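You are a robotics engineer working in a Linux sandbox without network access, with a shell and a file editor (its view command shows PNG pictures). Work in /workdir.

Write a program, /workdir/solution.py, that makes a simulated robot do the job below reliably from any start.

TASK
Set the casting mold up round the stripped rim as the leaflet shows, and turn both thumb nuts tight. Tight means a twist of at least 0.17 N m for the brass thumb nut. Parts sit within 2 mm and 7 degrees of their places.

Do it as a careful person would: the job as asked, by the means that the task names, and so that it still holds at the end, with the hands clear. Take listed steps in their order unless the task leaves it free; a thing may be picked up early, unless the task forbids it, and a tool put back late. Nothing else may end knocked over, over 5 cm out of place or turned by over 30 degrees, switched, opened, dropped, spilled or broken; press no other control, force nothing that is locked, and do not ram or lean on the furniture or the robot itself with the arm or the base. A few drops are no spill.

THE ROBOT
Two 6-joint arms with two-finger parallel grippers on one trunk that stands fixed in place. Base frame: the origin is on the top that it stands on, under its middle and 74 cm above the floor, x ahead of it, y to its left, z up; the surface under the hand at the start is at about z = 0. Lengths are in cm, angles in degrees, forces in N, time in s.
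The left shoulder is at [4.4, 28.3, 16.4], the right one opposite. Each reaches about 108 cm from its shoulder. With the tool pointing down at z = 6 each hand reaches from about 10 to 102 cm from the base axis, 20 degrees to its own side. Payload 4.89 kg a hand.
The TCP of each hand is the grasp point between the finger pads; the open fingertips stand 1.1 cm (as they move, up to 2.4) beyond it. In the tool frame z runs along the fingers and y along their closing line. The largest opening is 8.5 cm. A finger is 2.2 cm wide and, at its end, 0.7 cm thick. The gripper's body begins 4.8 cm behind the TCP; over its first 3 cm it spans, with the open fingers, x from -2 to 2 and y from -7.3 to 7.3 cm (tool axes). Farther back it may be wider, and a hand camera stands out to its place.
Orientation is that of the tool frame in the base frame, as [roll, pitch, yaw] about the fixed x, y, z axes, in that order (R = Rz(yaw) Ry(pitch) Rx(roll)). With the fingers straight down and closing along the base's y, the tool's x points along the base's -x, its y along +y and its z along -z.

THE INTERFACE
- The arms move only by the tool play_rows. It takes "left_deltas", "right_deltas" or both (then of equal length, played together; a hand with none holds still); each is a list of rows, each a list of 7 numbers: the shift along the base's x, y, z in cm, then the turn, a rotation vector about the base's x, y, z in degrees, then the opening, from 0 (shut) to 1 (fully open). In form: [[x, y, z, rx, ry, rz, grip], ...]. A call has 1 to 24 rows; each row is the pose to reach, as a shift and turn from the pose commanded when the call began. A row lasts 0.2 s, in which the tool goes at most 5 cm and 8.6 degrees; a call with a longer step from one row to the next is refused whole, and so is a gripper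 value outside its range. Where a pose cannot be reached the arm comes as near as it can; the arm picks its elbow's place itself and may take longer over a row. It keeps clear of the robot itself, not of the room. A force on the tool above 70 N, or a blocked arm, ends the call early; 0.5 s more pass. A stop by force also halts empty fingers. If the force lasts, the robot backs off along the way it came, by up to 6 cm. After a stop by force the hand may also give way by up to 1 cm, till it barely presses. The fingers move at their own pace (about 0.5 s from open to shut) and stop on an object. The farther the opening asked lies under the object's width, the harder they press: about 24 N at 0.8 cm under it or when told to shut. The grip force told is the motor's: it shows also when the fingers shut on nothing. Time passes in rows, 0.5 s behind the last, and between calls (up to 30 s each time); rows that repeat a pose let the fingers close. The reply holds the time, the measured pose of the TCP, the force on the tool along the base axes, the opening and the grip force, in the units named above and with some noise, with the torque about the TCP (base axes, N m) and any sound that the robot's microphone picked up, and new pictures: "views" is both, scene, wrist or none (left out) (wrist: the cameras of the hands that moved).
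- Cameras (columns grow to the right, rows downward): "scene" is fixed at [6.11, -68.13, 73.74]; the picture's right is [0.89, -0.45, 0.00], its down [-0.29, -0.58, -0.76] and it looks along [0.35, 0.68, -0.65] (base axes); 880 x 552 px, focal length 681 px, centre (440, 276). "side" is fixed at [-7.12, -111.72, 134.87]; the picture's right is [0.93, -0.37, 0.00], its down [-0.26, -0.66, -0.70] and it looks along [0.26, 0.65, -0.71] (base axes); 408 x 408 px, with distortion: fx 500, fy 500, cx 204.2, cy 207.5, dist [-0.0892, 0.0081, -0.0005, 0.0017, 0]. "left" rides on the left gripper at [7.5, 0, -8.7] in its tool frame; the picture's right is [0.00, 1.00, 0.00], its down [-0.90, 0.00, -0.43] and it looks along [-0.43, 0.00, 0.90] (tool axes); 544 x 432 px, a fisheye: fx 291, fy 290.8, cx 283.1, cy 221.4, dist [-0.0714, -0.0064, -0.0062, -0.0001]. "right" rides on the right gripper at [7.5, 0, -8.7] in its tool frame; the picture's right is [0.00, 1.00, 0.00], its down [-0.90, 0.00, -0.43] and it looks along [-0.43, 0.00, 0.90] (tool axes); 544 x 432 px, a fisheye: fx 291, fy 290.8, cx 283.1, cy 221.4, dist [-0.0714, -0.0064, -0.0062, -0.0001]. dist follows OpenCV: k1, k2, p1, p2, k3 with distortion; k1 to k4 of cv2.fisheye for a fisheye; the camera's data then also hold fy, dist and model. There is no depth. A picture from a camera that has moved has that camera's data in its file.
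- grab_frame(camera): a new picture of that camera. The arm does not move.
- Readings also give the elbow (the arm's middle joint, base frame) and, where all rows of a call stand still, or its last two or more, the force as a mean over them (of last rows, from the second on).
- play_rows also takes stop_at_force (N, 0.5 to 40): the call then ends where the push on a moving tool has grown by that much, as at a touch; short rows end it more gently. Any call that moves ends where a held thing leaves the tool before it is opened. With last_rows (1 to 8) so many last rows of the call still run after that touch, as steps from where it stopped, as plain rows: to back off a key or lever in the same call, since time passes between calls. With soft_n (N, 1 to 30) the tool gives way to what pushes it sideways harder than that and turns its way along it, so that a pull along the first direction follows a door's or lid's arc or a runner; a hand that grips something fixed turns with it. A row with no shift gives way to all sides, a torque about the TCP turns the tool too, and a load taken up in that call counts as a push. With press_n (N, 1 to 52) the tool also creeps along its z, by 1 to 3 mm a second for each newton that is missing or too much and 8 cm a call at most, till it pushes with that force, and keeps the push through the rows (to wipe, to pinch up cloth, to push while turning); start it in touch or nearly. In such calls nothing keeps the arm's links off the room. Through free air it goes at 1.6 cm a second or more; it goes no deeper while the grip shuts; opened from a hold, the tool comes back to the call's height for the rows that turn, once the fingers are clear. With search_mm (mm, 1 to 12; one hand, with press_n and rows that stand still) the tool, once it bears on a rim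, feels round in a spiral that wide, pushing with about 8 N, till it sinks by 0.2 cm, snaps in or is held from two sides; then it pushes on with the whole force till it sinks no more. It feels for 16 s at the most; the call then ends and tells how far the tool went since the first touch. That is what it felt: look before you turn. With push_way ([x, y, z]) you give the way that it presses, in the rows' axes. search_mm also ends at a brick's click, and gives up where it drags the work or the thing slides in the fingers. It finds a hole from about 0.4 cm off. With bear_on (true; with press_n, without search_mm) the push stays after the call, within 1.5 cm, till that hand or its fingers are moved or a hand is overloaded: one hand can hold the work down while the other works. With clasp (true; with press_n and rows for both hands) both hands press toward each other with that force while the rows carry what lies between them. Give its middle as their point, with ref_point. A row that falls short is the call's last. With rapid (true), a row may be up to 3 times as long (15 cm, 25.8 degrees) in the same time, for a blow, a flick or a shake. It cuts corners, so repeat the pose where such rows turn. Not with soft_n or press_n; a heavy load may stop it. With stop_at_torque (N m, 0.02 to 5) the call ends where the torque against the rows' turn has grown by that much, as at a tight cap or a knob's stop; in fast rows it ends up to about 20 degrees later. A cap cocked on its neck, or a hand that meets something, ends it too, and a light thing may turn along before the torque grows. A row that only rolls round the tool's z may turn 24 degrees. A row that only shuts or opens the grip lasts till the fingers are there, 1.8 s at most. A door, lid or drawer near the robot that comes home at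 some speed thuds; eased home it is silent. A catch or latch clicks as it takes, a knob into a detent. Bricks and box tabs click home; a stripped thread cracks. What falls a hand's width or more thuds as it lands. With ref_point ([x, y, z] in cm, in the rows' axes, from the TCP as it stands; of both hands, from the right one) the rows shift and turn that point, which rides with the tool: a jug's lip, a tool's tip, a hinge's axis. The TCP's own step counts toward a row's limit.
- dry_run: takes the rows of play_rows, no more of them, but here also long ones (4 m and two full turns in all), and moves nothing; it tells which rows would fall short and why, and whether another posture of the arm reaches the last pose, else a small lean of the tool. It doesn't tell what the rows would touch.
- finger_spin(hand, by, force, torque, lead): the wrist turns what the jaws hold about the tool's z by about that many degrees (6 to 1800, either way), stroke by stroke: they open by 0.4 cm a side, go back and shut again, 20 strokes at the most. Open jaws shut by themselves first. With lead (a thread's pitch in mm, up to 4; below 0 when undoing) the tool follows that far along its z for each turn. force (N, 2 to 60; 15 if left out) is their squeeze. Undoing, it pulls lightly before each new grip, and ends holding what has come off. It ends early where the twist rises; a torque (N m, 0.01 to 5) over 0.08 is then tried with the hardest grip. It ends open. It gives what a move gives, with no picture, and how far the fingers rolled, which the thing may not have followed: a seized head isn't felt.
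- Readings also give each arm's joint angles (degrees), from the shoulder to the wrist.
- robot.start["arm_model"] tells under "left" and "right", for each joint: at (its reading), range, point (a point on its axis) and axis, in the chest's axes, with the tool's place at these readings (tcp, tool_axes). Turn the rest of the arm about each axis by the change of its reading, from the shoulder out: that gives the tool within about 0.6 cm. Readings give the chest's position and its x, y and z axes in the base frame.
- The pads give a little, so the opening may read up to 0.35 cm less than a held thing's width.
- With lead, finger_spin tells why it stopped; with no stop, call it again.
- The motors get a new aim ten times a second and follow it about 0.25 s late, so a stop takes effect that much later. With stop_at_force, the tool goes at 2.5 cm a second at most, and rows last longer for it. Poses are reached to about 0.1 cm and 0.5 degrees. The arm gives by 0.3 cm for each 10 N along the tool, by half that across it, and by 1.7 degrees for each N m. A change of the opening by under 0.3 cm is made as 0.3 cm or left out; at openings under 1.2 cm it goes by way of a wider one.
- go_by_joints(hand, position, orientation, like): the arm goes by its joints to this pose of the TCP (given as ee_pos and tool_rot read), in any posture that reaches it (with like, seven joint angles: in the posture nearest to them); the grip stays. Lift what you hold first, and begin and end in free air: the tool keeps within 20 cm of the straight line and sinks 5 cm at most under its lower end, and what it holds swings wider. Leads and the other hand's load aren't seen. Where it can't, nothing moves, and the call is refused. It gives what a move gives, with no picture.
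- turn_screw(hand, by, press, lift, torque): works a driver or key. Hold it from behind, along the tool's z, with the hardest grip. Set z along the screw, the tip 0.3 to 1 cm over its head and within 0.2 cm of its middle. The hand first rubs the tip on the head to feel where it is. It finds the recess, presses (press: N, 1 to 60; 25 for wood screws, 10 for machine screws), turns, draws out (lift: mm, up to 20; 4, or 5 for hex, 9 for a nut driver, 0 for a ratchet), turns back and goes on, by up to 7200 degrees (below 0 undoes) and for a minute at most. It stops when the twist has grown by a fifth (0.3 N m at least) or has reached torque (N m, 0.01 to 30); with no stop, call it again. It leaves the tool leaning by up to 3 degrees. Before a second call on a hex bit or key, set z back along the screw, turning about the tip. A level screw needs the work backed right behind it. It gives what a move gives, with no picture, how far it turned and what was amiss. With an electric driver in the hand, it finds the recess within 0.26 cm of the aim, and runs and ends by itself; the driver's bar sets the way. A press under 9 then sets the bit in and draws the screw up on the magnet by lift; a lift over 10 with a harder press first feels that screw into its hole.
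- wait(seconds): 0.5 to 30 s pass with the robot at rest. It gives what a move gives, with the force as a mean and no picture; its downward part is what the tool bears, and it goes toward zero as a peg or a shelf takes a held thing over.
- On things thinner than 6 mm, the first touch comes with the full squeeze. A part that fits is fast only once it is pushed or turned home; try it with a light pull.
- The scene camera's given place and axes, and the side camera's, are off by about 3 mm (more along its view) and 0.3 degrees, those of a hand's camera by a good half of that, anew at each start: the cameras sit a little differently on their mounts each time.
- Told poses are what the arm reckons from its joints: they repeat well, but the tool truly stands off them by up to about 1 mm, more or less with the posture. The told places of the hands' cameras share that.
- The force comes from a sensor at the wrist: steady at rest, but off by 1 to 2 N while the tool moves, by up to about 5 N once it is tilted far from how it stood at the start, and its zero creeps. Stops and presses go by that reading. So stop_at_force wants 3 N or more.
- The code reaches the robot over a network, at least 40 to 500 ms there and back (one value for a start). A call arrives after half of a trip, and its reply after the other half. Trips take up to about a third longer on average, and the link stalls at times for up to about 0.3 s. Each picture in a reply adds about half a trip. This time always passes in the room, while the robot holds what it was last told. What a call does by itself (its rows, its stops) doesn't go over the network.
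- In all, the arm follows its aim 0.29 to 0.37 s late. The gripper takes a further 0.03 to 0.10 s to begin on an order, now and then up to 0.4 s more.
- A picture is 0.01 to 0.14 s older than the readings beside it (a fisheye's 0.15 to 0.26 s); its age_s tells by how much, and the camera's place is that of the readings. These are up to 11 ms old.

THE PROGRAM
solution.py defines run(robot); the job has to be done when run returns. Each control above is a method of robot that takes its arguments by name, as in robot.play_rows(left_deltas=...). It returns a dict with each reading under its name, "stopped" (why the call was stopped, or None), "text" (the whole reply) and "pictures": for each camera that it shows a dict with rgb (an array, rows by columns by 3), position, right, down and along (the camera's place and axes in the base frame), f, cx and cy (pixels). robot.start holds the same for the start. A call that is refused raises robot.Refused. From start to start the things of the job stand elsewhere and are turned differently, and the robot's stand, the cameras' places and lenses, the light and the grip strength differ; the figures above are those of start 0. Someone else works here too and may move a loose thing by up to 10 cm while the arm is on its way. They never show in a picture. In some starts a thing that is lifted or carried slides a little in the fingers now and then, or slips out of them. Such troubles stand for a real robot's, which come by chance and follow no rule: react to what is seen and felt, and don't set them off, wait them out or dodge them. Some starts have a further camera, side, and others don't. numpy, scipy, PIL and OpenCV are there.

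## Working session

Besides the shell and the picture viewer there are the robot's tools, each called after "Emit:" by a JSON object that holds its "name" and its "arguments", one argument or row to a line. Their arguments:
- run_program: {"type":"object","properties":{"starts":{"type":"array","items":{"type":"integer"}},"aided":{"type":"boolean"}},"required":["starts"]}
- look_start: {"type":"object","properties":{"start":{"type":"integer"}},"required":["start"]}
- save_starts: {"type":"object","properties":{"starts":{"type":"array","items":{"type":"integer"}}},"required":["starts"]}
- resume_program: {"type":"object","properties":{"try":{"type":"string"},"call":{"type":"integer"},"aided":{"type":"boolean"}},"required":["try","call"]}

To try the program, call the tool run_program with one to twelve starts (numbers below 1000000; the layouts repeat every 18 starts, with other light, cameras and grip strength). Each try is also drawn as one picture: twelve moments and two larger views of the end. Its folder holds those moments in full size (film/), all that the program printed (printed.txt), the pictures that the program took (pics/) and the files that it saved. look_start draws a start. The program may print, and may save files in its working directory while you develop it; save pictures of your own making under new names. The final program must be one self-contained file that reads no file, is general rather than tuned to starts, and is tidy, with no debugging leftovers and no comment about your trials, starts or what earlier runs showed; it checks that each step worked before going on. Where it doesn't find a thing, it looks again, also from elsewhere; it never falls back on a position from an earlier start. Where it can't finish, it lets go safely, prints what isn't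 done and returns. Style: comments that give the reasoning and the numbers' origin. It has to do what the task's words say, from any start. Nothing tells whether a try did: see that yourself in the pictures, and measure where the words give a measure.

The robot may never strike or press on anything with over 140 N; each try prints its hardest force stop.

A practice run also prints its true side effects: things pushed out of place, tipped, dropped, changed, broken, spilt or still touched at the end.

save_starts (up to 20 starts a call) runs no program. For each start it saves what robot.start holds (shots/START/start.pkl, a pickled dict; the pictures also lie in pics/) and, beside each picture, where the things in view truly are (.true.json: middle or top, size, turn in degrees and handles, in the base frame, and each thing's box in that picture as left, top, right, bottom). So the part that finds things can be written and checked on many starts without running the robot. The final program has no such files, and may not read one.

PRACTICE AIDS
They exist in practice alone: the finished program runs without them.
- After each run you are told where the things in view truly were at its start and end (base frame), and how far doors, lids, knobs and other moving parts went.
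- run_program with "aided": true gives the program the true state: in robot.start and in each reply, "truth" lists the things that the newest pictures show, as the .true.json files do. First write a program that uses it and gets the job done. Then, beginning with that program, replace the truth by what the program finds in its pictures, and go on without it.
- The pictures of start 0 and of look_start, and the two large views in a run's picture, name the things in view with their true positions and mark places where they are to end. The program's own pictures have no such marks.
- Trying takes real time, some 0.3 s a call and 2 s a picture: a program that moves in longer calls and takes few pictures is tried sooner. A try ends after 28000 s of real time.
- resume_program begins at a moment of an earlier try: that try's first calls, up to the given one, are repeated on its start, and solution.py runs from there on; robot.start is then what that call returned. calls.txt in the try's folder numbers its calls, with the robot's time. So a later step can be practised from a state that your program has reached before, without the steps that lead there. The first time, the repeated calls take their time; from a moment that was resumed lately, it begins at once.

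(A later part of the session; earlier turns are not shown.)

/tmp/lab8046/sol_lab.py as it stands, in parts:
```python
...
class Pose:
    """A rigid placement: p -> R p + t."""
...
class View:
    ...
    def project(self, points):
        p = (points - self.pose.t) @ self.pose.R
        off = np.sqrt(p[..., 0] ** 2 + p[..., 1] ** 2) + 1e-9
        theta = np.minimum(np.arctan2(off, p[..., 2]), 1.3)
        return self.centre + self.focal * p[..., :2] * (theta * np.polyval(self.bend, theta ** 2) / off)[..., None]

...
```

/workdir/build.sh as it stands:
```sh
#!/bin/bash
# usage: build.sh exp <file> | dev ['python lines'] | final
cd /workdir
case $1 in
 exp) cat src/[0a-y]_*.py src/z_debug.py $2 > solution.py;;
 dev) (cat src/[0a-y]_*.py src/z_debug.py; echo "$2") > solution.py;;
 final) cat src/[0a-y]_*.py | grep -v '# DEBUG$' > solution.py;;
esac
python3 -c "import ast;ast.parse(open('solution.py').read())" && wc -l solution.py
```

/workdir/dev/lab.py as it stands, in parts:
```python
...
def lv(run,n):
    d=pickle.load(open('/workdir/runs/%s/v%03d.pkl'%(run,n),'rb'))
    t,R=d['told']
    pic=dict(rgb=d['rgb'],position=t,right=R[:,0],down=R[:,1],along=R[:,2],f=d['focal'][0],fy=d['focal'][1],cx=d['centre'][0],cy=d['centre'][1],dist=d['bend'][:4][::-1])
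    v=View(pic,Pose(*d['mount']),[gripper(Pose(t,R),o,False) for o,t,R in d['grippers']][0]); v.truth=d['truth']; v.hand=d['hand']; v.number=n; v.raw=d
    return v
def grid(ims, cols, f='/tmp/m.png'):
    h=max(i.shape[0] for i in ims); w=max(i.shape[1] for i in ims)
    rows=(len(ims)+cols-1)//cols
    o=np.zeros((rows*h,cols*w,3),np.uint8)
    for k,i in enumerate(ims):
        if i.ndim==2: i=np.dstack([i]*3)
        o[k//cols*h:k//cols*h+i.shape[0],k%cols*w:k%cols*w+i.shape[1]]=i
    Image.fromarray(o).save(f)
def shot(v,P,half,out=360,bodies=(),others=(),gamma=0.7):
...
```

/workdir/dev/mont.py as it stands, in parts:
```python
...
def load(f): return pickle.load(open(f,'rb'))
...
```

Emit:
{"name": "run_program", "arguments": {
  "starts": [100,101,102,103,104,105,106,107]
}}

```text
start 100: the program ran to its end; ended at 1134 s after 343 calls; force stops 0; side effects: none; picture: runs/027_start100/film.png
truly, at the start (base frame, cm): green pattern plate middle [46.7, 24.1, 1.5], turned 63.0 degrees; stripped master rim middle [29.6, 5.8, 1.5], turned -169.0 degrees; red pouring cone middle [20.6, 14.4, 2.2], turned -154.0 degrees; yellow register dome middle [24.1, 3.0, 1.4], turned -176.0 degrees; yellow register dome middle [28.4, -2.8, 1.4], turned -116.0 degrees; long mold wall middle [32.0, 22.5, 3.2], turned -90.0 degrees; short mold wall middle [25.2, 22.5, 3.2], turned -90.0 degrees; long mold wall middle [35.4, 22.5, 3.2], turned -90.0 degrees; short mold wall middle [28.6, 22.5, 3.2], turned -90.0 degrees; black clamp frame middle [40.4, -26.5, 1.0], turned 3.0 degrees; brass thumb nut middle [22.6, -12.2, 1.3], turned -161.0 degrees; brass thumb nut middle [22.7, -30.0, 1.3], turned -123.0 degrees; casting mold leaflet middle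 [60.9, -4.0, 13.9], turned -90.0 degrees; blue project board middle [44.8, -4.0, 0.3], turned -90.0 degrees; mold base middle [38.3, -4.0, 4.4], turned -90.0 degrees; teal club t-shirt middle [30.5, 49.1, 4.1], its own corners (two of the hem, then the upper outer ends) [[16.9, 53.5, 0.2], [30.5, 50.9, 0.1], [21.9, 41.4, 0.3], [23.5, 57.0, 0.1]], the middle of its top edge [44.4, 48.2, 0.9], 13% lying open
truly, at the end (base frame, cm): green pattern plate middle [38.1, -4.0, 2.7], turned -90.0 degrees; stripped master rim middle [38.1, -3.6, 3.9], turned 171.0 degrees; red pouring cone middle [38.1, -7.1, 4.6], turned 177.0 degrees; yellow register dome middle [36.3, -0.8, 3.8], turned 73.0 degrees; yellow register dome middle [39.9, -0.8, 3.8], turned -111.0 degrees; long mold wall middle [34.8, -3.9, 4.0], turned -90.0 degrees; short mold wall middle [38.1, -9.2, 4.0], turned 180.0 degrees; long mold wall middle [41.4, -3.9, 4.0], turned -90.0 degrees; short mold wall middle [38.1, 1.3, 4.0], turned 0.0 degrees; black clamp frame middle [38.0, -3.9, 6.6], turned 89.0 degrees; brass thumb nut middle [38.1, 3.1, 7.7], turned -133.0 degrees; brass thumb nut middle [38.0, -10.9, 7.7], turned -161.0 degrees; teal club t-shirt middle [30.5, 49.1, 4.1], its own corners (two of the hem, then the upper outer ends) [[16.9, 53.5, 0.2], [30.5, 50.9, 0.1], [21.9, 41.4, 0.3], [23.5, 57.0, 0.1]], the middle of its top edge [44.4, 48.2, 0.9], 13% lying open; shipping label middle [25.5, -48.0, 7.5], turned -90.0 degrees; label feeder middle [28.1, -48.0, 3.8], turned -90.0 degrees; carton leaflet middle [52.9, -77.0, 13.3], turned -90.0 degrees
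truly, parts that move: brown carton back wall turns from 90 (shut) to 0 (open) degrees: 178 at the start, 178 to 178 on the way, 178 at the end; brown carton back bottom flap turns from 90 (shut) to 0 (open) degrees: 0 at the start, 0 to 0 on the way, 0 at the end; brown carton left top flap turns from 90 (shut) to 0 (open) degrees: 0 at the start, 0 to 0 on the way, 0 at the end; brown carton left bottom flap turns from 90 (shut) to 0 (open) degrees: 0 at the start, 0 to 0 on the way, 0 at the end
frame: a finger met something on the way down
The mold is set up and both nuts are tight.

start 101: the program ran to its end; ended at 1032 s after 332 calls; force stops 0; side effects: none; picture: runs/027_start101/film.png
truly, at the start (base frame, cm): green pattern plate middle [44.4, 18.5, 1.5], turned 113.0 degrees; stripped master rim middle [19.4, 1.2, 1.5], turned -70.0 degrees; red pouring cone middle [29.9, 12.2, 2.2], turned 133.0 degrees; yellow register dome middle [29.7, 6.3, 1.4], turned -16.0 degrees; yellow register dome middle [11.8, 0.2, 0.8], turned 174.0 degrees; long mold wall middle [32.0, 22.5, 3.2], turned -90.0 degrees; short mold wall middle [25.2, 22.5, 3.2], turned -90.0 degrees; long mold wall middle [35.4, 22.5, 3.2], turned -90.0 degrees; short mold wall middle [28.6, 22.5, 3.2], turned -90.0 degrees; black clamp frame middle [42.8, -27.0, 1.0], turned -90.0 degrees; brass thumb nut middle [19.0, 7.6, 1.3], turned -165.0 degrees; brass thumb nut middle [30.7, -17.9, 1.3], turned -120.0 degrees; casting mold leaflet middle [60.9, -4.0, 13.9], turned -90.0 degrees; blue project board middle [44.8, -4.0, 0.3], turned -90.0 degrees; mold base middle [38.3, -4.0, 4.4], turned -90.0 degrees; slotted wall stand middle [30.3, 22.5, 1.3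], turned -90.0 degrees
truly, at the end (base frame, cm): green pattern plate middle [38.2, -4.0, 2.7], turned -90.0 degrees; stripped master rim middle [38.2, -3.7, 3.9], turned -79.0 degrees; red pouring cone middle [38.2, -7.2, 4.6], turned 108.0 degrees; yellow register dome middle [40.0, -0.9, 3.8], turned -19.0 degrees; yellow register dome middle [36.4, -0.9, 3.8], turned 72.0 degrees; long mold wall middle [34.9, -4.0, 4.0], turned -90.0 degrees; short mold wall middle [38.2, -9.3, 4.0], turned -180.0 degrees; long mold wall middle [41.5, -4.0, 4.0], turned -90.0 degrees; short mold wall middle [38.2, 1.3, 4.0], turned 0.0 degrees; black clamp frame middle [38.3, -4.0, 6.6], turned -90.0 degrees; brass thumb nut middle [38.2, 3.0, 7.7], turned -17.0 degrees; brass thumb nut middle [38.2, -11.0, 7.7], turned 174.0 degrees; teal club t-shirt middle [30.5, 49.1, 4.1], its own corners (two of the hem, then the upper outer ends) [[16.9, 53.5, 0.2], [30.5, 50.9, 0.1], [21.9, 41.4, 0.3], [23.5, 57.0, 0.1]], the middle of its top edge [44.4, 48.2, 0.9], 13% lying open; shipping label middle [25.5, -48.0, 7.5], turned -90.0 degrees; label feeder middle [28.1, -48.0, 3.8], turned -90.0 degrees; carton leaflet middle [52.9, -77.0, 13.3], turned -90.0 degrees
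truly, parts that move: brown carton back top flap turns from 90 (shut) to 0 (open) degrees: 0 at the start, 0 to 0 on the way, 0 at the end; brown carton back wall turns from 90 (shut) to 0 (open) degrees: 178 at the start, 178 to 178 on the way, 178 at the end; brown carton back bottom flap turns from 90 (shut) to 0 (open) degrees: 0 at the start, 0 to 0 on the way, 0 at the end; brown carton left bottom flap turns from 90 (shut) to 0 (open) degrees: 0 at the start, 0 to 0 on the way, 0 at the end
The mold is set up and both nuts are tight.

start 102: the program ran to its end; ended at 958 s after 330 calls; force stops 0; side effects: none; picture: runs/027_start102/film.png
truly, at the start (base frame, cm): green pattern plate middle [44.3, 14.5, 1.5], turned -90.0 degrees; stripped master rim middle [16.9, -15.1, 1.3], turned 143.0 degrees; red pouring cone middle [25.2, -18.0, 2.2], turned 137.0 degrees; yellow register dome middle [30.5, -17.7, 1.4], turned -19.0 degrees; yellow register dome middle [24.1, -8.9, 1.4], turned -54.0 degrees; long mold wall middle [32.0, 22.5, 3.2], turned -90.0 degrees; short mold wall middle [25.2, 22.5, 3.2], turned -90.0 degrees; long mold wall middle [35.4, 22.5, 3.2], turned -90.0 degrees; short mold wall middle [28.6, 22.5, 3.2], turned -90.0 degrees; black clamp frame middle [42.8, -27.0, 1.0], turned -90.0 degrees; brass thumb nut middle [41.3, -16.3, 1.3], turned 100.0 degrees; brass thumb nut middle [18.0, -7.2, 1.3], turned -131.0 degrees; casting mold leaflet middle [60.9, -4.0, 13.9], turned -90.0 degrees; slotted wall stand middle [30.3, 22.5, 1.3], turned -90.0 degrees; blue project board middle [44.8, -4.0, 0.3], turned -90.0 degrees; mold base middle [38.3, -4.0, 4.4], turned -90.0 degrees
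truly, at the end (base frame, cm): green pattern plate middle [38.1, -4.0, 2.7], turned -89.0 degrees; stripped master rim middle [38.1, -3.6, 3.9], turned 128.0 degrees; red pouring cone middle [38.2, -7.1, 4.6], turned 161.0 degrees; yellow register dome middle [36.3, -0.8, 3.8], turned -114.0 degrees; yellow register dome middle [39.9, -0.7, 3.8], turned 106.0 degrees; long mold wall middle [34.9, -3.9, 4.0], turned -89.0 degrees; short mold wall middle [38.2, -9.2, 4.0], turned -179.0 degrees; long mold wall middle [41.5, -3.8, 4.0], turned -89.0 degrees; short mold wall middle [38.1, 1.4, 4.0], turned 1.0 degrees; black clamp frame middle [38.1, -3.9, 6.6], turned -89.0 degrees; brass thumb nut middle [38.1, 3.1, 7.7], turned -99.0 degrees; brass thumb nut middle [38.3, -10.9, 7.7], turned -178.0 degrees; teal club t-shirt middle [30.4, 49.1, 4.1], its own corners (two of the hem, then the upper outer ends) [[16.9, 53.5, 0.2], [30.5, 50.9, 0.1], [21.9, 41.4, 0.3], [23.5, 57.0, 0.1]], the middle of its top edge [44.4, 48.2, 0.9], 13% lying open; shipping label middle [25.5, -48.0, 7.5], turned -90.0 degrees; label feeder middle [28.1, -48.0, 3.8], turned -90.0 degrees; carton leaflet middle [52.9, -77.0, 13.3], turned -90.0 degrees
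truly, parts that move: brown carton back wall turns from 90 (shut) to 0 (open) degrees: 178 at the start, 178 to 178 on the way, 178 at the end; brown carton back bottom flap turns from 90 (shut) to 0 (open) degrees: 0 at the start, 0 to 0 on the way, 0 at the end; brown carton left bottom flap turns from 90 (shut) to 0 (open) degrees: 0 at the start, 0 to 0 on the way, 0 at the end
The mold is set up and both nuts are tight.

start 103: the program ran to its end; ended at 1060 s after 345 calls; force stops 0; side effects: none; picture: runs/027_start103/film.png
truly, at the start (base frame, cm): green pattern plate middle [43.7, 13.8, 1.5], turned -48.0 degrees; stripped master rim middle [19.0, 20.1, 1.5], turned 13.0 degrees; red pouring cone middle [22.8, -11.8, 2.2], turned 144.0 degrees; yellow register dome middle [30.7, -16.3, 1.4], turned 67.0 degrees; yellow register dome middle [20.3, 11.3, 1.4], turned 118.0 degrees; long mold wall middle [32.0, 22.5, 3.2], turned -90.0 degrees; short mold wall middle [25.2, 22.5, 3.2], turned -90.0 degrees; long mold wall middle [35.4, 22.5, 3.2], turned -90.0 degrees; short mold wall middle [28.6, 22.5, 3.2], turned -90.0 degrees; black clamp frame middle [42.8, -27.0, 1.0], turned -90.0 degrees; brass thumb nut middle [25.6, -18.3, 1.3], turned 10.0 degrees; brass thumb nut middle [33.7, -30.2, 1.3], turned -131.0 degrees; casting mold leaflet middle [60.9, -4.0, 13.9], turned -90.0 degrees; blue project board middle [44.8, -4.0, 0.3], turned -90.0 degrees; mold base middle [38.3, -4.0, 4.4], turned -90.0 degrees; shipping label middle [25.5, -48.0, 7.5], turned -90.0 degrees
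truly, at the end (base frame, cm): green pattern plate middle [38.1, -4.1, 2.7], turned -90.0 degrees; stripped master rim middle [38.1, -3.7, 3.9], turned -59.0 degrees; red pouring cone middle [38.1, -7.2, 4.6], turned -25.0 degrees; yellow register dome middle [39.9, -0.9, 3.8], turned 48.0 degrees; yellow register dome middle [36.3, -0.9, 3.8], turned 173.0 degrees; long mold wall middle [34.8, -4.1, 4.0], turned -90.0 degrees; short mold wall middle [38.0, -9.4, 4.0], turned 0.0 degrees; long mold wall middle [41.4, -4.2, 4.0], turned -90.0 degrees; short mold wall middle [38.1, 1.2, 4.0], turned -1.0 degrees; black clamp frame middle [38.0, -4.2, 6.6], turned -90.0 degrees; brass thumb nut middle [38.1, 2.9, 7.7], turned 144.0 degrees; brass thumb nut middle [38.0, -11.1, 7.7], turned 100.0 degrees; teal club t-shirt middle [30.5, 49.1, 4.1], its own corners (two of the hem, then the upper outer ends) [[16.9, 53.5, 0.2], [30.5, 50.9, 0.1], [21.9, 41.4, 0.3], [23.5, 57.0, 0.1]], the middle of its top edge [44.4, 48.2, 0.9], 13% lying open; shipping label middle [25.5, -48.0, 7.5], turned -90.0 degrees; label feeder middle [28.1, -48.0, 3.8], turned -90.0 degrees; carton leaflet middle [52.9, -77.0, 13.3], turned -90.0 degrees
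truly, parts that move: brown carton back bottom flap turns from 90 (shut) to 0 (open) degrees: 0 at the start, 0 to 0 on the way, 0 at the end; brown carton back wall turns from 90 (shut) to 0 (open) degrees: 178 at the start, 178 to 178 on the way, 178 at the end; brown carton left bottom flap turns from 90 (shut) to 0 (open) degrees: 0 at the start, 0 to 0 on the way, 0 at the end; brown carton left top flap turns from 90 (shut) to 0 (open) degrees: 0 at the start, 0 to 0 on the way, 0 at the end
The mold is set up and both nuts are tight.

start 104: the program ran to its end; ended at 1047 s after 331 calls; force stops 0; side effects: none; picture: runs/027_start104/film.png
truly, at the start (base frame, cm): green pattern plate middle [44.3, 28.5, 1.5], turned -52.0 degrees; stripped master rim middle [18.0, 11.5, 1.5], turned -87.0 degrees; red pouring cone middle [16.3, 3.9, 1.6], turned 177.0 degrees; yellow register dome middle [20.3, -23.6, 1.4], turned 175.0 degrees; yellow register dome middle [29.5, -15.3, 1.4], turned 6.0 degrees; long mold wall middle [32.0, 22.5, 3.2], turned -90.0 degrees; short mold wall middle [25.2, 22.5, 3.2], turned -90.0 degrees; long mold wall middle [35.4, 22.5, 3.2], turned -90.0 degrees; short mold wall middle [28.6, 22.5, 3.2], turned -90.0 degrees; black clamp frame middle [41.5, -29.5, 1.0], turned 95.0 degrees; brass thumb nut middle [23.5, 3.1, 1.3], turned -70.0 degrees; brass thumb nut middle [19.5, -27.8, 1.3], turned -96.0 degrees; casting mold leaflet middle [60.9, -4.0, 13.9], turned -90.0 degrees; blue project board middle [44.8, -4.0, 0.3], turned -90.0 degrees; mold base middle [38.3, -4.0, 4.4], turned -90.0 degrees; slotted wall stand middle [30.3, 22.5, 1.3], turned -90.0 degrees
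truly, at the end (base frame, cm): green pattern plate middle [38.1, -3.9, 2.7], turned -90.0 degrees; stripped master rim middle [38.1, -3.5, 3.9], turned -121.0 degrees; red pouring cone middle [38.1, -7.0, 4.6], turned 179.0 degrees; yellow register dome middle [36.3, -0.7, 3.8], turned 83.0 degrees; yellow register dome middle [39.9, -0.7, 3.8], turned 176.0 degrees; long mold wall middle [34.9, -3.9, 4.0], turned -90.0 degrees; short mold wall middle [38.2, -9.2, 4.0], turned -180.0 degrees; long mold wall middle [41.5, -3.9, 4.0], turned -90.0 degrees; short mold wall middle [38.1, 1.3, 4.0], turned 1.0 degrees; black clamp frame middle [38.2, -3.9, 6.6], turned 91.0 degrees; brass thumb nut middle [38.2, 3.0, 7.7], turned 73.0 degrees; brass thumb nut middle [38.2, -11.0, 7.7], turned -144.0 degrees; teal club t-shirt middle [30.5, 49.1, 4.1], its own corners (two of the hem, then the upper outer ends) [[16.9, 53.5, 0.2], [30.5, 50.9, 0.1], [21.9, 41.4, 0.3], [23.5, 57.0, 0.1]], the middle of its top edge [44.4, 48.2, 0.9], 13% lying open; shipping label middle [25.5, -48.0, 7.5], turned -90.0 degrees; label feeder middle [28.1, -48.0, 3.8], turned -90.0 degrees; carton leaflet middle [52.9, -77.0, 13.3], turned -90.0 degrees
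truly, parts that move: brown carton back wall turns from 90 (shut) to 0 (open) degrees: 178 at the start, 178 to 178 on the way, 178 at the end; brown carton back bottom flap turns from 90 (shut) to 0 (open) degrees: 0 at the start, 0 to 0 on the way, 0 at the end; brown carton left top flap turns from 90 (shut) to 0 (open) degrees: 0 at the start, 0 to 0 on the way, 0 at the end; brown carton left bottom flap turns from 90 (shut) to 0 (open) degrees: 0 at the start, 0 to 0 on the way, 0 at the end
The mold is set up and both nuts are tight.

start 105: the program ran to its end; ended at 1292 s after 459 calls; force stops 0; side effects: none; picture: runs/027_start105/film.png
truly, at the start (base frame, cm): green pattern plate middle [43.3, 10.8, 1.5], turned 19.0 degrees; stripped master rim middle [29.4, -10.2, 1.5], turned 124.0 degrees; red pouring cone middle [16.1, 0.5, 1.0], turned 79.0 degrees; yellow register dome middle [32.6, 13.7, 1.4], turned -127.0 degrees; yellow register dome middle [20.7, -12.3, 1.4], turned -132.0 degrees; long mold wall middle [32.0, 22.5, 3.2], turned -90.0 degrees; short mold wall middle [25.2, 22.5, 3.2], turned -90.0 degrees; long mold wall middle [35.4, 22.5, 3.2], turned -90.0 degrees; short mold wall middle [28.6, 22.5, 3.2], turned -90.0 degrees; black clamp frame middle [42.8, -27.0, 1.0], turned -90.0 degrees; brass thumb nut middle [35.4, -23.3, 1.3], turned -84.0 degrees; brass thumb nut middle [34.9, -30.9, 1.3], turned 93.0 degrees; casting mold leaflet middle [60.9, -4.0, 13.9], turned -90.0 degrees; blue project board middle [44.8, -4.0, 0.3], turned -90.0 degrees; mold base middle [38.3, -4.0, 4.4], turned -90.0 degrees; slotted wall stand middle [30.3, 22.5, 1.3], turned -90.0 degrees
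truly, at the end (base frame, cm): green pattern plate middle [38.3, -4.0, 2.7], turned -90.0 degrees; stripped master rim middle [38.2, -3.6, 3.9], turned 29.0 degrees; red pouring cone middle [38.3, -7.1, 4.6], turned -45.0 degrees; yellow register dome middle [40.1, -0.8, 3.8], turned -137.0 degrees; yellow register dome middle [36.5, -0.8, 3.8], turned -44.0 degrees; long mold wall middle [34.9, -3.9, 4.0], turned -90.0 degrees; short mold wall middle [38.2, -9.2, 4.0], turned -180.0 degrees; long mold wall middle [41.5, -3.9, 4.0], turned -90.0 degrees; short mold wall middle [38.2, 1.3, 4.0], turned 0.0 degrees; black clamp frame middle [38.2, -4.0, 6.6], turned -90.0 degrees; brass thumb nut middle [38.1, 3.1, 7.7], turned 72.0 degrees; brass thumb nut middle [38.3, -10.9, 7.7], turned 40.0 degrees; teal club t-shirt middle [30.5, 49.1, 4.1], its own corners (two of the hem, then the upper outer ends) [[16.9, 53.5, 0.2], [30.5, 50.9, 0.1], [21.9, 41.4, 0.3], [23.5, 57.0, 0.1]], the middle of its top edge [44.4, 48.2, 0.9], 13% lying open; shipping label middle [25.5, -48.0, 7.5], turned -90.0 degrees; label feeder middle [28.1, -48.0, 3.8], turned -90.0 degrees; carton leaflet middle [52.9, -77.0, 13.3], turned -90.0 degrees
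truly, parts that move: brown carton back wall turns from 90 (shut) to 0 (open) degrees: 178 at the start, 178 to 178 on the way, 178 at the end; brown carton back bottom flap turns from 90 (shut) to 0 (open) degrees: 0 at the start, 0 to 0 on the way, 0 at the end; brown carton left top flap turns from 90 (shut) to 0 (open) degrees: 0 at the start, 0 to 0 on the way, 0 at the end; brown carton left bottom flap turns from 90 (shut) to 0 (open) degrees: 0 at the start, 0 to 0 on the way, 0 at the end
rim: the left hand: stopped in row 7 (left hand): the held thing left the tool; the commanded pose is now the measured one
nut: the left hand: stopped in row 4 (left hand): the held thing left the tool; the commanded pose is now the measured one
nut: the fingers didn't get it
The mold is set up and both nuts are tight.

start 106: the program ran to its end; ended at 1044 s after 327 calls; force stops 0; side effects: none; picture: runs/027_start106/film.png
truly, at the start (base frame, cm): green pattern plate middle [44.3, 14.5, 1.5], turned -90.0 degrees; stripped master rim middle [23.7, 4.2, 1.5], turned -104.0 degrees; red pouring cone middle [22.6, -5.0, 2.2], turned -164.0 degrees; yellow register dome middle [36.5, 10.9, 1.4], turned 165.0 degrees; yellow register dome middle [16.3, 2.4, 0.8], turned -48.0 degrees; long mold wall middle [32.0, 22.5, 3.2], turned -90.0 degrees; short mold wall middle [25.2, 22.5, 3.2], turned -90.0 degrees; long mold wall middle [35.4, 22.5, 3.2], turned -90.0 degrees; short mold wall middle [28.6, 22.5, 3.2], turned -90.0 degrees; black clamp frame middle [42.8, -27.0, 1.0], turned -90.0 degrees; brass thumb nut middle [30.4, 7.3, 1.3], turned 178.0 degrees; brass thumb nut middle [40.7, -16.3, 1.3], turned 3.0 degrees; casting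 mold leaflet middle [60.9, -4.0, 13.9], turned -90.0 degrees; blue project board middle [44.8, -4.0, 0.3], turned -90.0 degrees; mold base middle [38.3, -4.0, 4.4], turned -90.0 degrees; teal club t-shirt middle [30.5, 49.1, 4.1], its own corners (two of the hem, then the upper outer ends) [[16.9, 53.5, 0.2], [30.5, 50.9, 0.1], [21.9, 41.4, 0.3], [23.5, 57.0, 0.1]], the middle of its top edge [44.4, 48.2, 0.9], 13% lying open
truly, at the end (base frame, cm): green pattern plate middle [38.3, -3.9, 2.7], turned -89.0 degrees; stripped master rim middle [38.3, -3.5, 3.9], turned -85.0 degrees; red pouring cone middle [38.3, -6.9, 4.6], turned -124.0 degrees; yellow register dome middle [40.0, -0.7, 3.8], turned -57.0 degrees; yellow register dome middle [36.4, -0.7, 3.8], turned 31.0 degrees; long mold wall middle [34.9, -3.9, 4.0], turned -90.0 degrees; short mold wall middle [38.2, -9.2, 4.0], turned -180.0 degrees; long mold wall middle [41.5, -3.9, 4.0], turned -89.0 degrees; short mold wall middle [38.1, 1.3, 4.0], turned 0.0 degrees; black clamp frame middle [38.1, -3.8, 6.6], turned -90.0 degrees; brass thumb nut middle [38.1, 3.1, 7.7], turned -40.0 degrees; brass thumb nut middle [38.3, -10.9, 7.7], turned -70.0 degrees; teal club t-shirt middle [30.5, 49.1, 4.1], its own corners (two of the hem, then the upper outer ends) [[16.9, 53.5, 0.2], [30.5, 50.9, 0.1], [21.9, 41.4, 0.3], [23.5, 57.0, 0.1]], the middle of its top edge [44.4, 48.2, 0.9], 13% lying open; shipping label middle [25.5, -48.0, 7.5], turned -90.0 degrees; label feeder middle [28.1, -48.0, 3.8], turned -90.0 degrees; carton leaflet middle [52.9, -77.0, 13.3], turned -90.0 degrees
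truly, parts that move: brown carton back top flap turns from 90 (shut) to 0 (open) degrees: 0 at the start, 0 to 0 on the way, 0 at the end; brown carton back bottom flap turns from 90 (shut) to 0 (open) degrees: 0 at the start, 0 to 0 on the way, 0 at the end; brown carton back wall turns from 90 (shut) to 0 (open) degrees: 178 at the start, 178 to 178 on the way, 178 at the end; brown carton left bottom flap turns from 90 (shut) to 0 (open) degrees: 0 at the start, 0 to 0 on the way, 0 at the end
The mold is set up and both nuts are tight.

start 107: the program ran to its end; ended at 961 s after 326 calls; force stops 0; side effects: none; picture: runs/027_start107/film.png
truly, at the start (base frame, cm): green pattern plate middle [44.3, 14.5, 1.5], turned -90.0 degrees; stripped master rim middle [29.1, 0.7, 1.5], turned -123.0 degrees; red pouring cone middle [21.4, -22.0, 2.2], turned -158.0 degrees; yellow register dome middle [25.2, -29.6, 1.4], turned -128.0 degrees; yellow register dome middle [18.8, 3.5, 1.4], turned -93.0 degrees; long mold wall middle [32.0, 22.5, 3.2], turned -90.0 degrees; short mold wall middle [25.2, 22.5, 3.2], turned -90.0 degrees; long mold wall middle [35.4, 22.5, 3.2], turned -90.0 degrees; short mold wall middle [28.6, 22.5, 3.2], turned -90.0 degrees; black clamp frame middle [37.6, -25.0, 1.0], turned -89.0 degrees; brass thumb nut middle [22.7, -7.5, 1.3], turned 15.0 degrees; brass thumb nut middle [28.0, -12.8, 1.3], turned 108.0 degrees; casting mold leaflet middle [60.9, -4.0, 13.9], turned -90.0 degrees; blue project board middle [44.8, -4.0, 0.3], turned -90.0 degrees; mold base middle [38.3, -4.0, 4.4], turned -90.0 degrees; slotted wall stand middle [30.3, 22.5, 1.3], turned -90.0 degrees
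truly, at the end (base frame, cm): green pattern plate middle [38.2, -3.9, 2.7], turned -90.0 degrees; stripped master rim middle [38.3, -3.5, 3.9], turned -87.0 degrees; red pouring cone middle [38.3, -7.0, 4.6], turned 77.0 degrees; yellow register dome middle [36.4, -0.7, 3.8], turned -43.0 degrees; yellow register dome middle [40.0, -0.7, 3.8], turned 58.0 degrees; long mold wall middle [34.9, -4.0, 4.0], turned -90.0 degrees; short mold wall middle [38.3, -9.3, 4.0], turned -180.0 degrees; long mold wall middle [41.5, -4.0, 4.0], turned -90.0 degrees; short mold wall middle [38.2, 1.3, 4.0], turned 0.0 degrees; black clamp frame middle [38.2, -3.9, 6.6], turned -90.0 degrees; brass thumb nut middle [38.2, 3.0, 7.7], turned -177.0 degrees; brass thumb nut middle [38.3, -11.0, 7.7], turned 41.0 degrees; teal club t-shirt middle [30.5, 49.1, 4.1], its own corners (two of the hem, then the upper outer ends) [[16.9, 53.5, 0.2], [30.5, 50.9, 0.1], [21.9, 41.4, 0.3], [23.5, 57.0, 0.1]], the middle of its top edge [44.4, 48.2, 0.9], 13% lying open; shipping label middle [25.5, -48.0, 7.5], turned -90.0 degrees; label feeder middle [28.1, -48.0, 3.8], turned -90.0 degrees; carton leaflet middle [52.9, -77.0, 13.3], turned -90.0 degrees
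truly, parts that move: brown carton back bottom flap turns from 90 (shut) to 0 (open) degrees: 0 at the start, 0 to 0 on the way, 0 at the end; brown carton left top flap turns from 90 (shut) to 0 (open) degrees: 0 at the start, 0 to 0 on the way, 0 at the end; brown carton back wall turns from 90 (shut) to 0 (open) degrees: 178 at the start, 178 to 178 on the way, 178 at the end; brown carton left bottom flap turns from 90 (shut) to 0 (open) degrees: 0 at the start, 0 to 0 on the way, 0 at the end
The mold is set up and both nuts are tight.
```

```bash
cd /workdir; cat > dev/brief.sh <<'E'
#!/bin/bash
# only the steps of a run that were not routine
bash /workdir/dev/sum.sh $1 | python3 -c "
import sys,re
for l in sys.stdin:
    l=l.rstrip()
    if l.startswith('---') or '<<' in l.replace('<<The mold is set up and both nuts are tight.>>','') or 'put(' in l or 'BASE' in l or 'False' in l or 'spin' in l or any(int(n)>4 for n in re.findall(r' F(\d+)',l)) or any(float(n)<0.7 for n in re.findall(r'F\d+\[[\d.]+/([\d.]+)',l)):
        if 'spin' in l and '<<n' not in l and 'put(' not in l: l=l.split(':')[0]+' '+l[l.index('spin'):].replace('spin','').replace('.0','').replace('<<The mold is set up and both nuts are tight.>>','')
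        print(l[:400])"
E
bash dev/brief.sh 027; grep -h "hardest\|leant" runs/027*/trace.txt | cut -c1-200 | head -5
```

```text
--- 027_start100
8 long@68: F3[1.32/0.87 t0] at(32.1 22.5 1.0) L w0.52 hand[-0.03 0.08 -0.03] short3.85 SEARCH [ 0.06 0.03 -0.01] short 0.01 False 0.52 | F2[1.28/0.77 t1] over0.03
9 frame@75: F2[1.32/0.82 t0] at(40.5 -26.5 0.7) <<frame: a finger met something on the way down>>
10 nut@85 1050 1050 102T 450 25T | F2[1.36/0.88 t2] over07
11 nut@95 1050 1050 77T 450 7T | F2[1.27/0.83 t2] over05 
--- 027_start101
2 dome@26: F9[1.16/0.70 t0] at(11.8 0.1 -0.1) L w1.4 hand[-0.05 -0.03 -0.15] short0.50 SEARCH [ 0.1 -0.12 -0.06] short 0.06 True 1.4 | F2[1.54/0.94 t0] over0.04
6 short@54: F3[1.31/0.92 t0] at(25.2 22.4 0.9) L w5.69 hand[-0.12 0.03 0.12] short2.99 SEARCH [-0.17 0.03 -0.57] short -0.12 False 5.69 | F2[1.28/0.77 t1] over0.04
7 long@61: F3[1.36/0.83 t0] at(35.4 22.4 1.0) L w0.48 hand[-0. -0.03 -0.06] short3.88 SEARCH [-0.07 0.01 -0.69] short 0.69 False 0.48 | F2[1.47/0.96 t0] over0.01
10 nut@82 1050 1050 79T 450 0T | F2[1.32/0.88 t1] over0.10
11 nut@92 1050 1050 79T 450 1T | F2[1.27/0.86 t1] over07 
--- 027_start102
3 rim@33: F106[1.37/0.89free t13] at(17.0 -15.0 0.6) L w3.48 hand[ 0.08 0. -0.09] short0.80 SEARCH [ 0. 0.09 -0.28] short 0.28 True 3.48 | F2[1.46/0.94 t1] over0.13
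10 nut@82 1050 1050 79T 450 20T | F2[1.23/0.74 t2] over09
11 nut@92 1050 1050 79T 450 0T | F2[1.31/0.85 t2] over07 
--- 027_start103
5 short@52: F34[1.21/0.67 t0] at(28.6 22.5 1.1) R w5.7 hand[-0.05 0. 0.06] short0.63 SEARCH [ 0.14 0.14 -0.66] short -0.04 False 5.73 | F2[1.26/0.78 t0] over0.01
6 short@59: F3[1.19/0.73 t0] at(25.2 22.4 1.0) R w5.73 hand[-0.06 -0.01 0.1 ] short3.11 SEARCH [-0.03 0.08 -0.61] short -0.09 False 5.73 | F2[1.37/0.81 t1] over0.04
10 nut@87 1050 1050 77T 450 0T | F2[1.23/0.77 t1] over0.11
11 nut@97 1050 1050 77T 450 1T | F2[1.39/0.91 t2] over08 
--- 027_start104
10 nut@82 1050 1050 61T 450 0T | F2[1.22/0.76 t1] over0.10
11 nut@92 1050 1050 61T 254T | F2[1.37/0.90 t1] over05 
--- 027_start105
3 rim@33: F2[1.51/0.91 t0] at(29.4 -10.2 0.8) L w3.44 <<rim: the left hand: stopped in row 7 (left hand): the held thing left the tool; the commanded pose is now the >>
3 rim@36: F6[1.51/0.94 t180] F2[1.52/0.96 t180] at(27.9 -6.1 2.5) L w3.35 up[1.0.0.] put(25.46 -6.23) touch-0.04 | F2[1.27/0.72 t90] at(25.0 -6.1 2.4) L w3.56 up[0.0.1.] put(24.00 -8.00) touch-0.01 | F2[1.52/0.94 t0] at(24.0 -8.1 0.8) L w3.52 hand[ 0.02 -0.07 0.01] short0.11 | F2[1.49/0.92 t1] over0.16
4 cone@52: F2[1.38/0.78 t80] at(17.7 0.5 0.8) L w2.32 up[0.984807750.0.17364818] put(23.58 0.96) touch0.03 | F2[1.40/0.82 t80] at(23.6 1.0 1.4) L w2.32 up[0.0.1.] put(22.00 1.00) touch-0.05 | F2[1.46/0.86 t0] at(21.9 1.1 0.7) L w2.32 hand[ 0.06 0.07 -0.01] short0.11 | F2[1.36/0.87 t0] over0.10
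10 nut@100: F2[1.40/0.92 t0] at(35.5 -23.2 0.6) L w2.4 <<nut: the left hand: stopped in row 4 (left hand): the held thing left the tool; the commanded pose is now the >>
10 nut@103: F2[1.40/0.94 t0] at(35.6 -23.2 0.6) L w1.48 <<nut: the fingers didn't get it>>
10 nut@106 1050 1050 77T 450 0T | F2[1.32/0.84 t1] over09
11 nut@119 1050 1050 103T 450 14T | F2[1.27/0.87 t2] over02 
--- 027_start106
10 nut@82 1050 1050 78T 450 0T | F2[1.34/0.86 t2] over08
11 nut@92 1050 1050 78T 11T | F2[1.31/0.85 t1] over01 
--- 027_start107
10 nut@82 1050 1050 78T 5T | F2[1.33/0.84 t2] over0.10
11 nut@92 1050 1050 78T 8T | F2[1.31/0.87 t1] over05 
```

View /workdir/runs/027_start105/film.png

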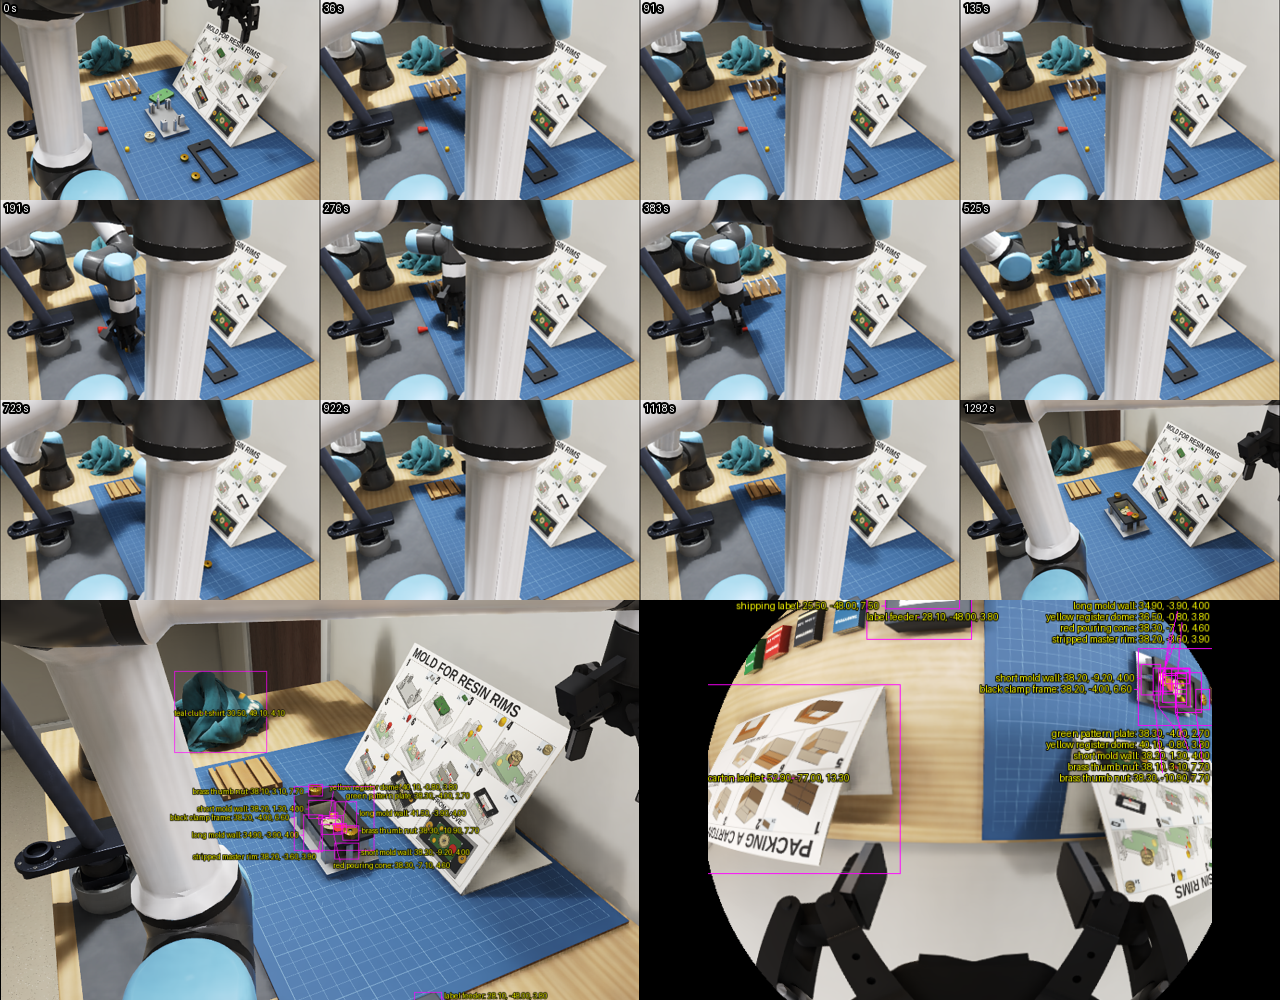

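```bash
cd /workdir/dev; grep -A4 "== 9 frame" ../runs/027_start100/log.txt | cut -c1-150 | head -12; python3 - <<'E'
from lab import *
ims=[]
for s in range(100,108):
    R='027_start%d'%s; n=len(glob.glob('/workdir/runs/%s/v*.pkl'%R)); d=pickle.load(open(sorted(glob.glob('/workdir/runs/%s/state_*.pkl'%R))[-1],'rb'))
    P=Pose(*d['base'][1])((0,0,5)); v=min((lv(R,k) for k in range(n-2,n+1)),key=lambda v:np.linalg.norm(v.project(P)-v.centre))
    ims.append(shot(v,P,135,400))
grid(ims,4)
E
cd ..; ./build.sh dev 'CONFIG.update(limit=3000,cut=(0.2,1.0),drops={54:[5,7,9],55:[0,6,8],56:[3,5,10],57:[4,7,9],58:[1,6,11],59:[0,8,9],60:[2,3,6],61:[5,8,10]})'
```

```text
== 9 frame clock 501.6 view 75 cpu 41
  find 76 FRAME guesses 2 ['1.32/0.82 t0', '1.23/0.82free t0']
  part (40.51 -26.54 0.66 | -0.0 -0.0 2.4) over seat inf
frame: a finger met something on the way down
== 9 frame clock 519.3 view 78 cpu 42
  find 79 FRAME guesses 2 ['1.34/0.83 t0', '1.24/0.83free t0']
  part (40.49 -26.50 0.66 | -0.0 0.1 2.3) over seat inf
  grip left (40.52 -26.49 2.10 | 180.0 0.0 -177.8) width 8.2 8.19 [-1.4  0.8  1.8] up None
  in hand 82 [ 0.08 -0.04  0.02] tilt 0.2 ['241/303', '192/305', '130/316', '132/320']
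--
== 9 frame clock 564.4 view 82 cpu 43
  base 83 (38.22 -4.06 0.63 | -0.0 0.0 -91.0) 0.79
2045 solution.py
```

View /tmp/m.png

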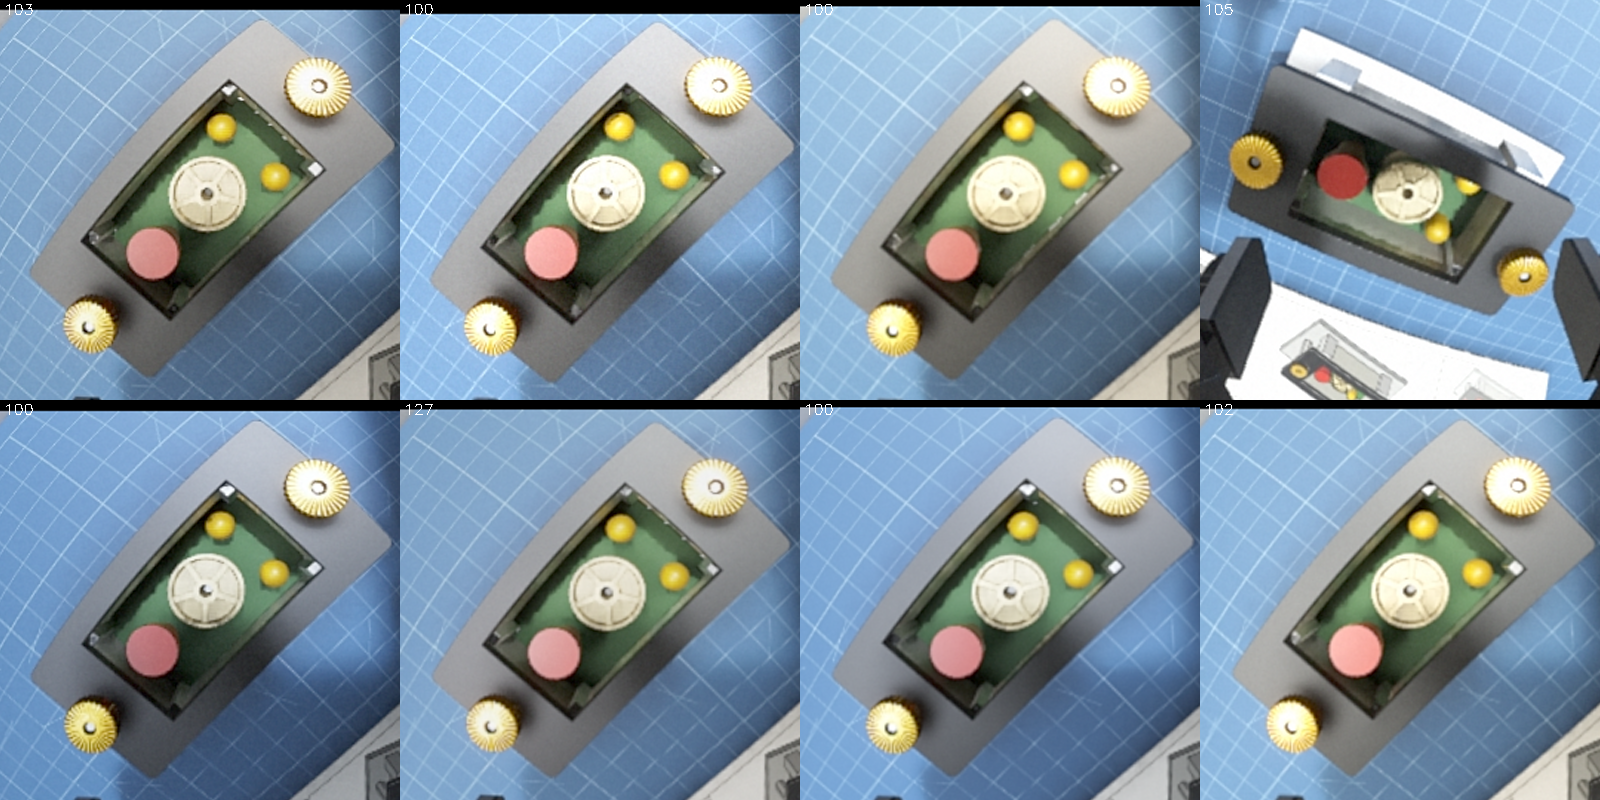

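```bash
cd /workdir; awk '$2>505 && $2<536' runs/027_start100/trace.txt | cut -c1-260; grep -n "stop_at_force" runs/026_start52/trace.txt | grep "8.5[0-9] " | grep -i "stopped" | cut -c1-260; grep -h "grip.*width 8.2 " runs/02[0-7]*/log.txt | cut -c1-120 | tail -22
```

```text
149 505.9 left play_rows {'left_deltas': 9, 'views': 'wrist'} (34.03 -24.50 10.85 | 179.3 -0.2 73.9) 8.53 [-0.6  0.8  0.5] []
150 508.6 left play_rows {'left_deltas': 6, 'views': 'wrist'} (38.58 -34.02 10.83 | 179.4 -0.2 73.9) 8.53 [-0.7  0.8  0.8] []
151 511.4 left play_rows {'left_deltas': 6, 'views': 'wrist'} (47.51 -28.26 10.86 | 179.3 -0.2 73.9) 8.53 [-0.6 -0.1  0.3] []
152 516.0 left play_rows {'left_deltas': 12} (40.87 -26.23 3.09 | 179.4 -0.2 2.2) 8.53 [-0.3  0.3  0.4] []
153 518.1 left play_rows {'left_deltas': 6, 'stop_at_force': 4} (40.91 -26.29 2.29 | 179.4 -0.2 2.2) 8.53 [-0.4  0.4  0.5] ["stopped in row 6 (left hand): the force on the tool changed by as much as was asked; the commanded pose now lies on the row's line, as 
154 519.3 left play_rows {'left_deltas': 1} (40.47 -26.51 3.27 | 179.9 -0.2 2.2) 8.53 [-0.5  0.2  0. ] []
155 521.2 left play_rows {'left_deltas': 4} (40.49 -26.54 16.02 | 179.9 -0.2 2.2) 8.53 [-0.6  0.6  0.4] []
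156 524.0 left play_rows {'left_deltas': 7, 'views': 'wrist'} (37.33 -20.29 11.03 | 179.8 -0.1 26.6) 8.53 [-0.6  0.2  0.2] []
157 526.7 left play_rows {'left_deltas': 6, 'views': 'wrist'} (33.31 -30.12 11.00 | 179.8 0.0 26.6) 8.53 [-0.3  0.6  0.2] []
158 529.4 left play_rows {'left_deltas': 6, 'views': 'wrist'} (43.62 -32.81 11.04 | 179.8 -0.1 26.6) 8.53 [-1.6  0.   0.5] []
181:181 624.7 left play_rows {'left_deltas': 6, 'stop_at_force': 4} (43.02 -26.80 2.40 | 179.8 -0.2 90.4) 8.52 [ 0.8 -0.2  0.9] ["stopped in row 6 (left hand): the force on the tool changed by as much as was asked; the commanded pose now lies on the row's line
  grip left (40.42 -26.48 1.98 | 179.9 0.0 2.8) width 8.2 8.21 [ 0.7 -1.3  1.5] up None
  grip right (42.85 -27.02 2.00 | 180.0 -0.1 89.9) width 8.2 8.21 [-0.8  0.5  0.1] up None
  grip right (39.90 -13.51 5.57 | -175.4 -25.3 92.1) width 8.2 8.21 [ 0.  -0.5 -0.6] up None
  grip left (41.53 -29.46 2.08 | 179.8 0.4 94.9) width 8.2 8.21 [-1.8  0.3  1.4] up None
  grip left (42.85 -32.04 2.01 | 179.9 0.1 90.0) width 8.2 8.21 [0.4 0.1 2.8] up None
  grip left (38.34 -13.46 7.64 | 179.8 -0.1 88.3) width 8.2 8.21 [-0.5 -0.5  0.9] up None
  grip left (42.83 -26.98 1.99 | 180.0 0.0 -89.9) width 8.2 8.2 [ 0.2 -0.3  0.2] up None
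  grip left (40.52 -26.49 2.10 | 180.0 0.0 -177.8) width 8.2 8.19 [-1.4  0.8  1.8] up None
  grip left (42.67 -27.11 2.00 | 179.8 0.0 89.9) width 8.2 8.21 [-0.5 -0.4  0.7] up None
  grip left (42.73 -26.94 2.05 | -179.8 0.0 90.0) width 8.2 8.21 [-0.3 -0.3  0.8] up None
  grip right (42.75 -27.08 2.10 | 179.8 -0.2 89.9) width 8.2 8.19 [-1.  -0.5  2.5] up None
  grip left (41.42 -29.53 2.07 | 179.9 0.4 95.1) width 8.2 8.21 [ 0.1 -0.3  1.2] up None
  grip left (42.91 -26.90 2.00 | -179.8 0.1 90.1) width 8.2 8.2 [0.  1.1 0.8] up None
  grip left (42.76 -27.06 2.05 | 179.9 0.1 90.0) width 8.2 8.19 [-0.3  0.   0.2] up None
  grip left (37.61 -25.07 2.09 | 179.7 0.2 90.9) width 8.2 8.21 [-0.2  0.7  0. ] up None
```

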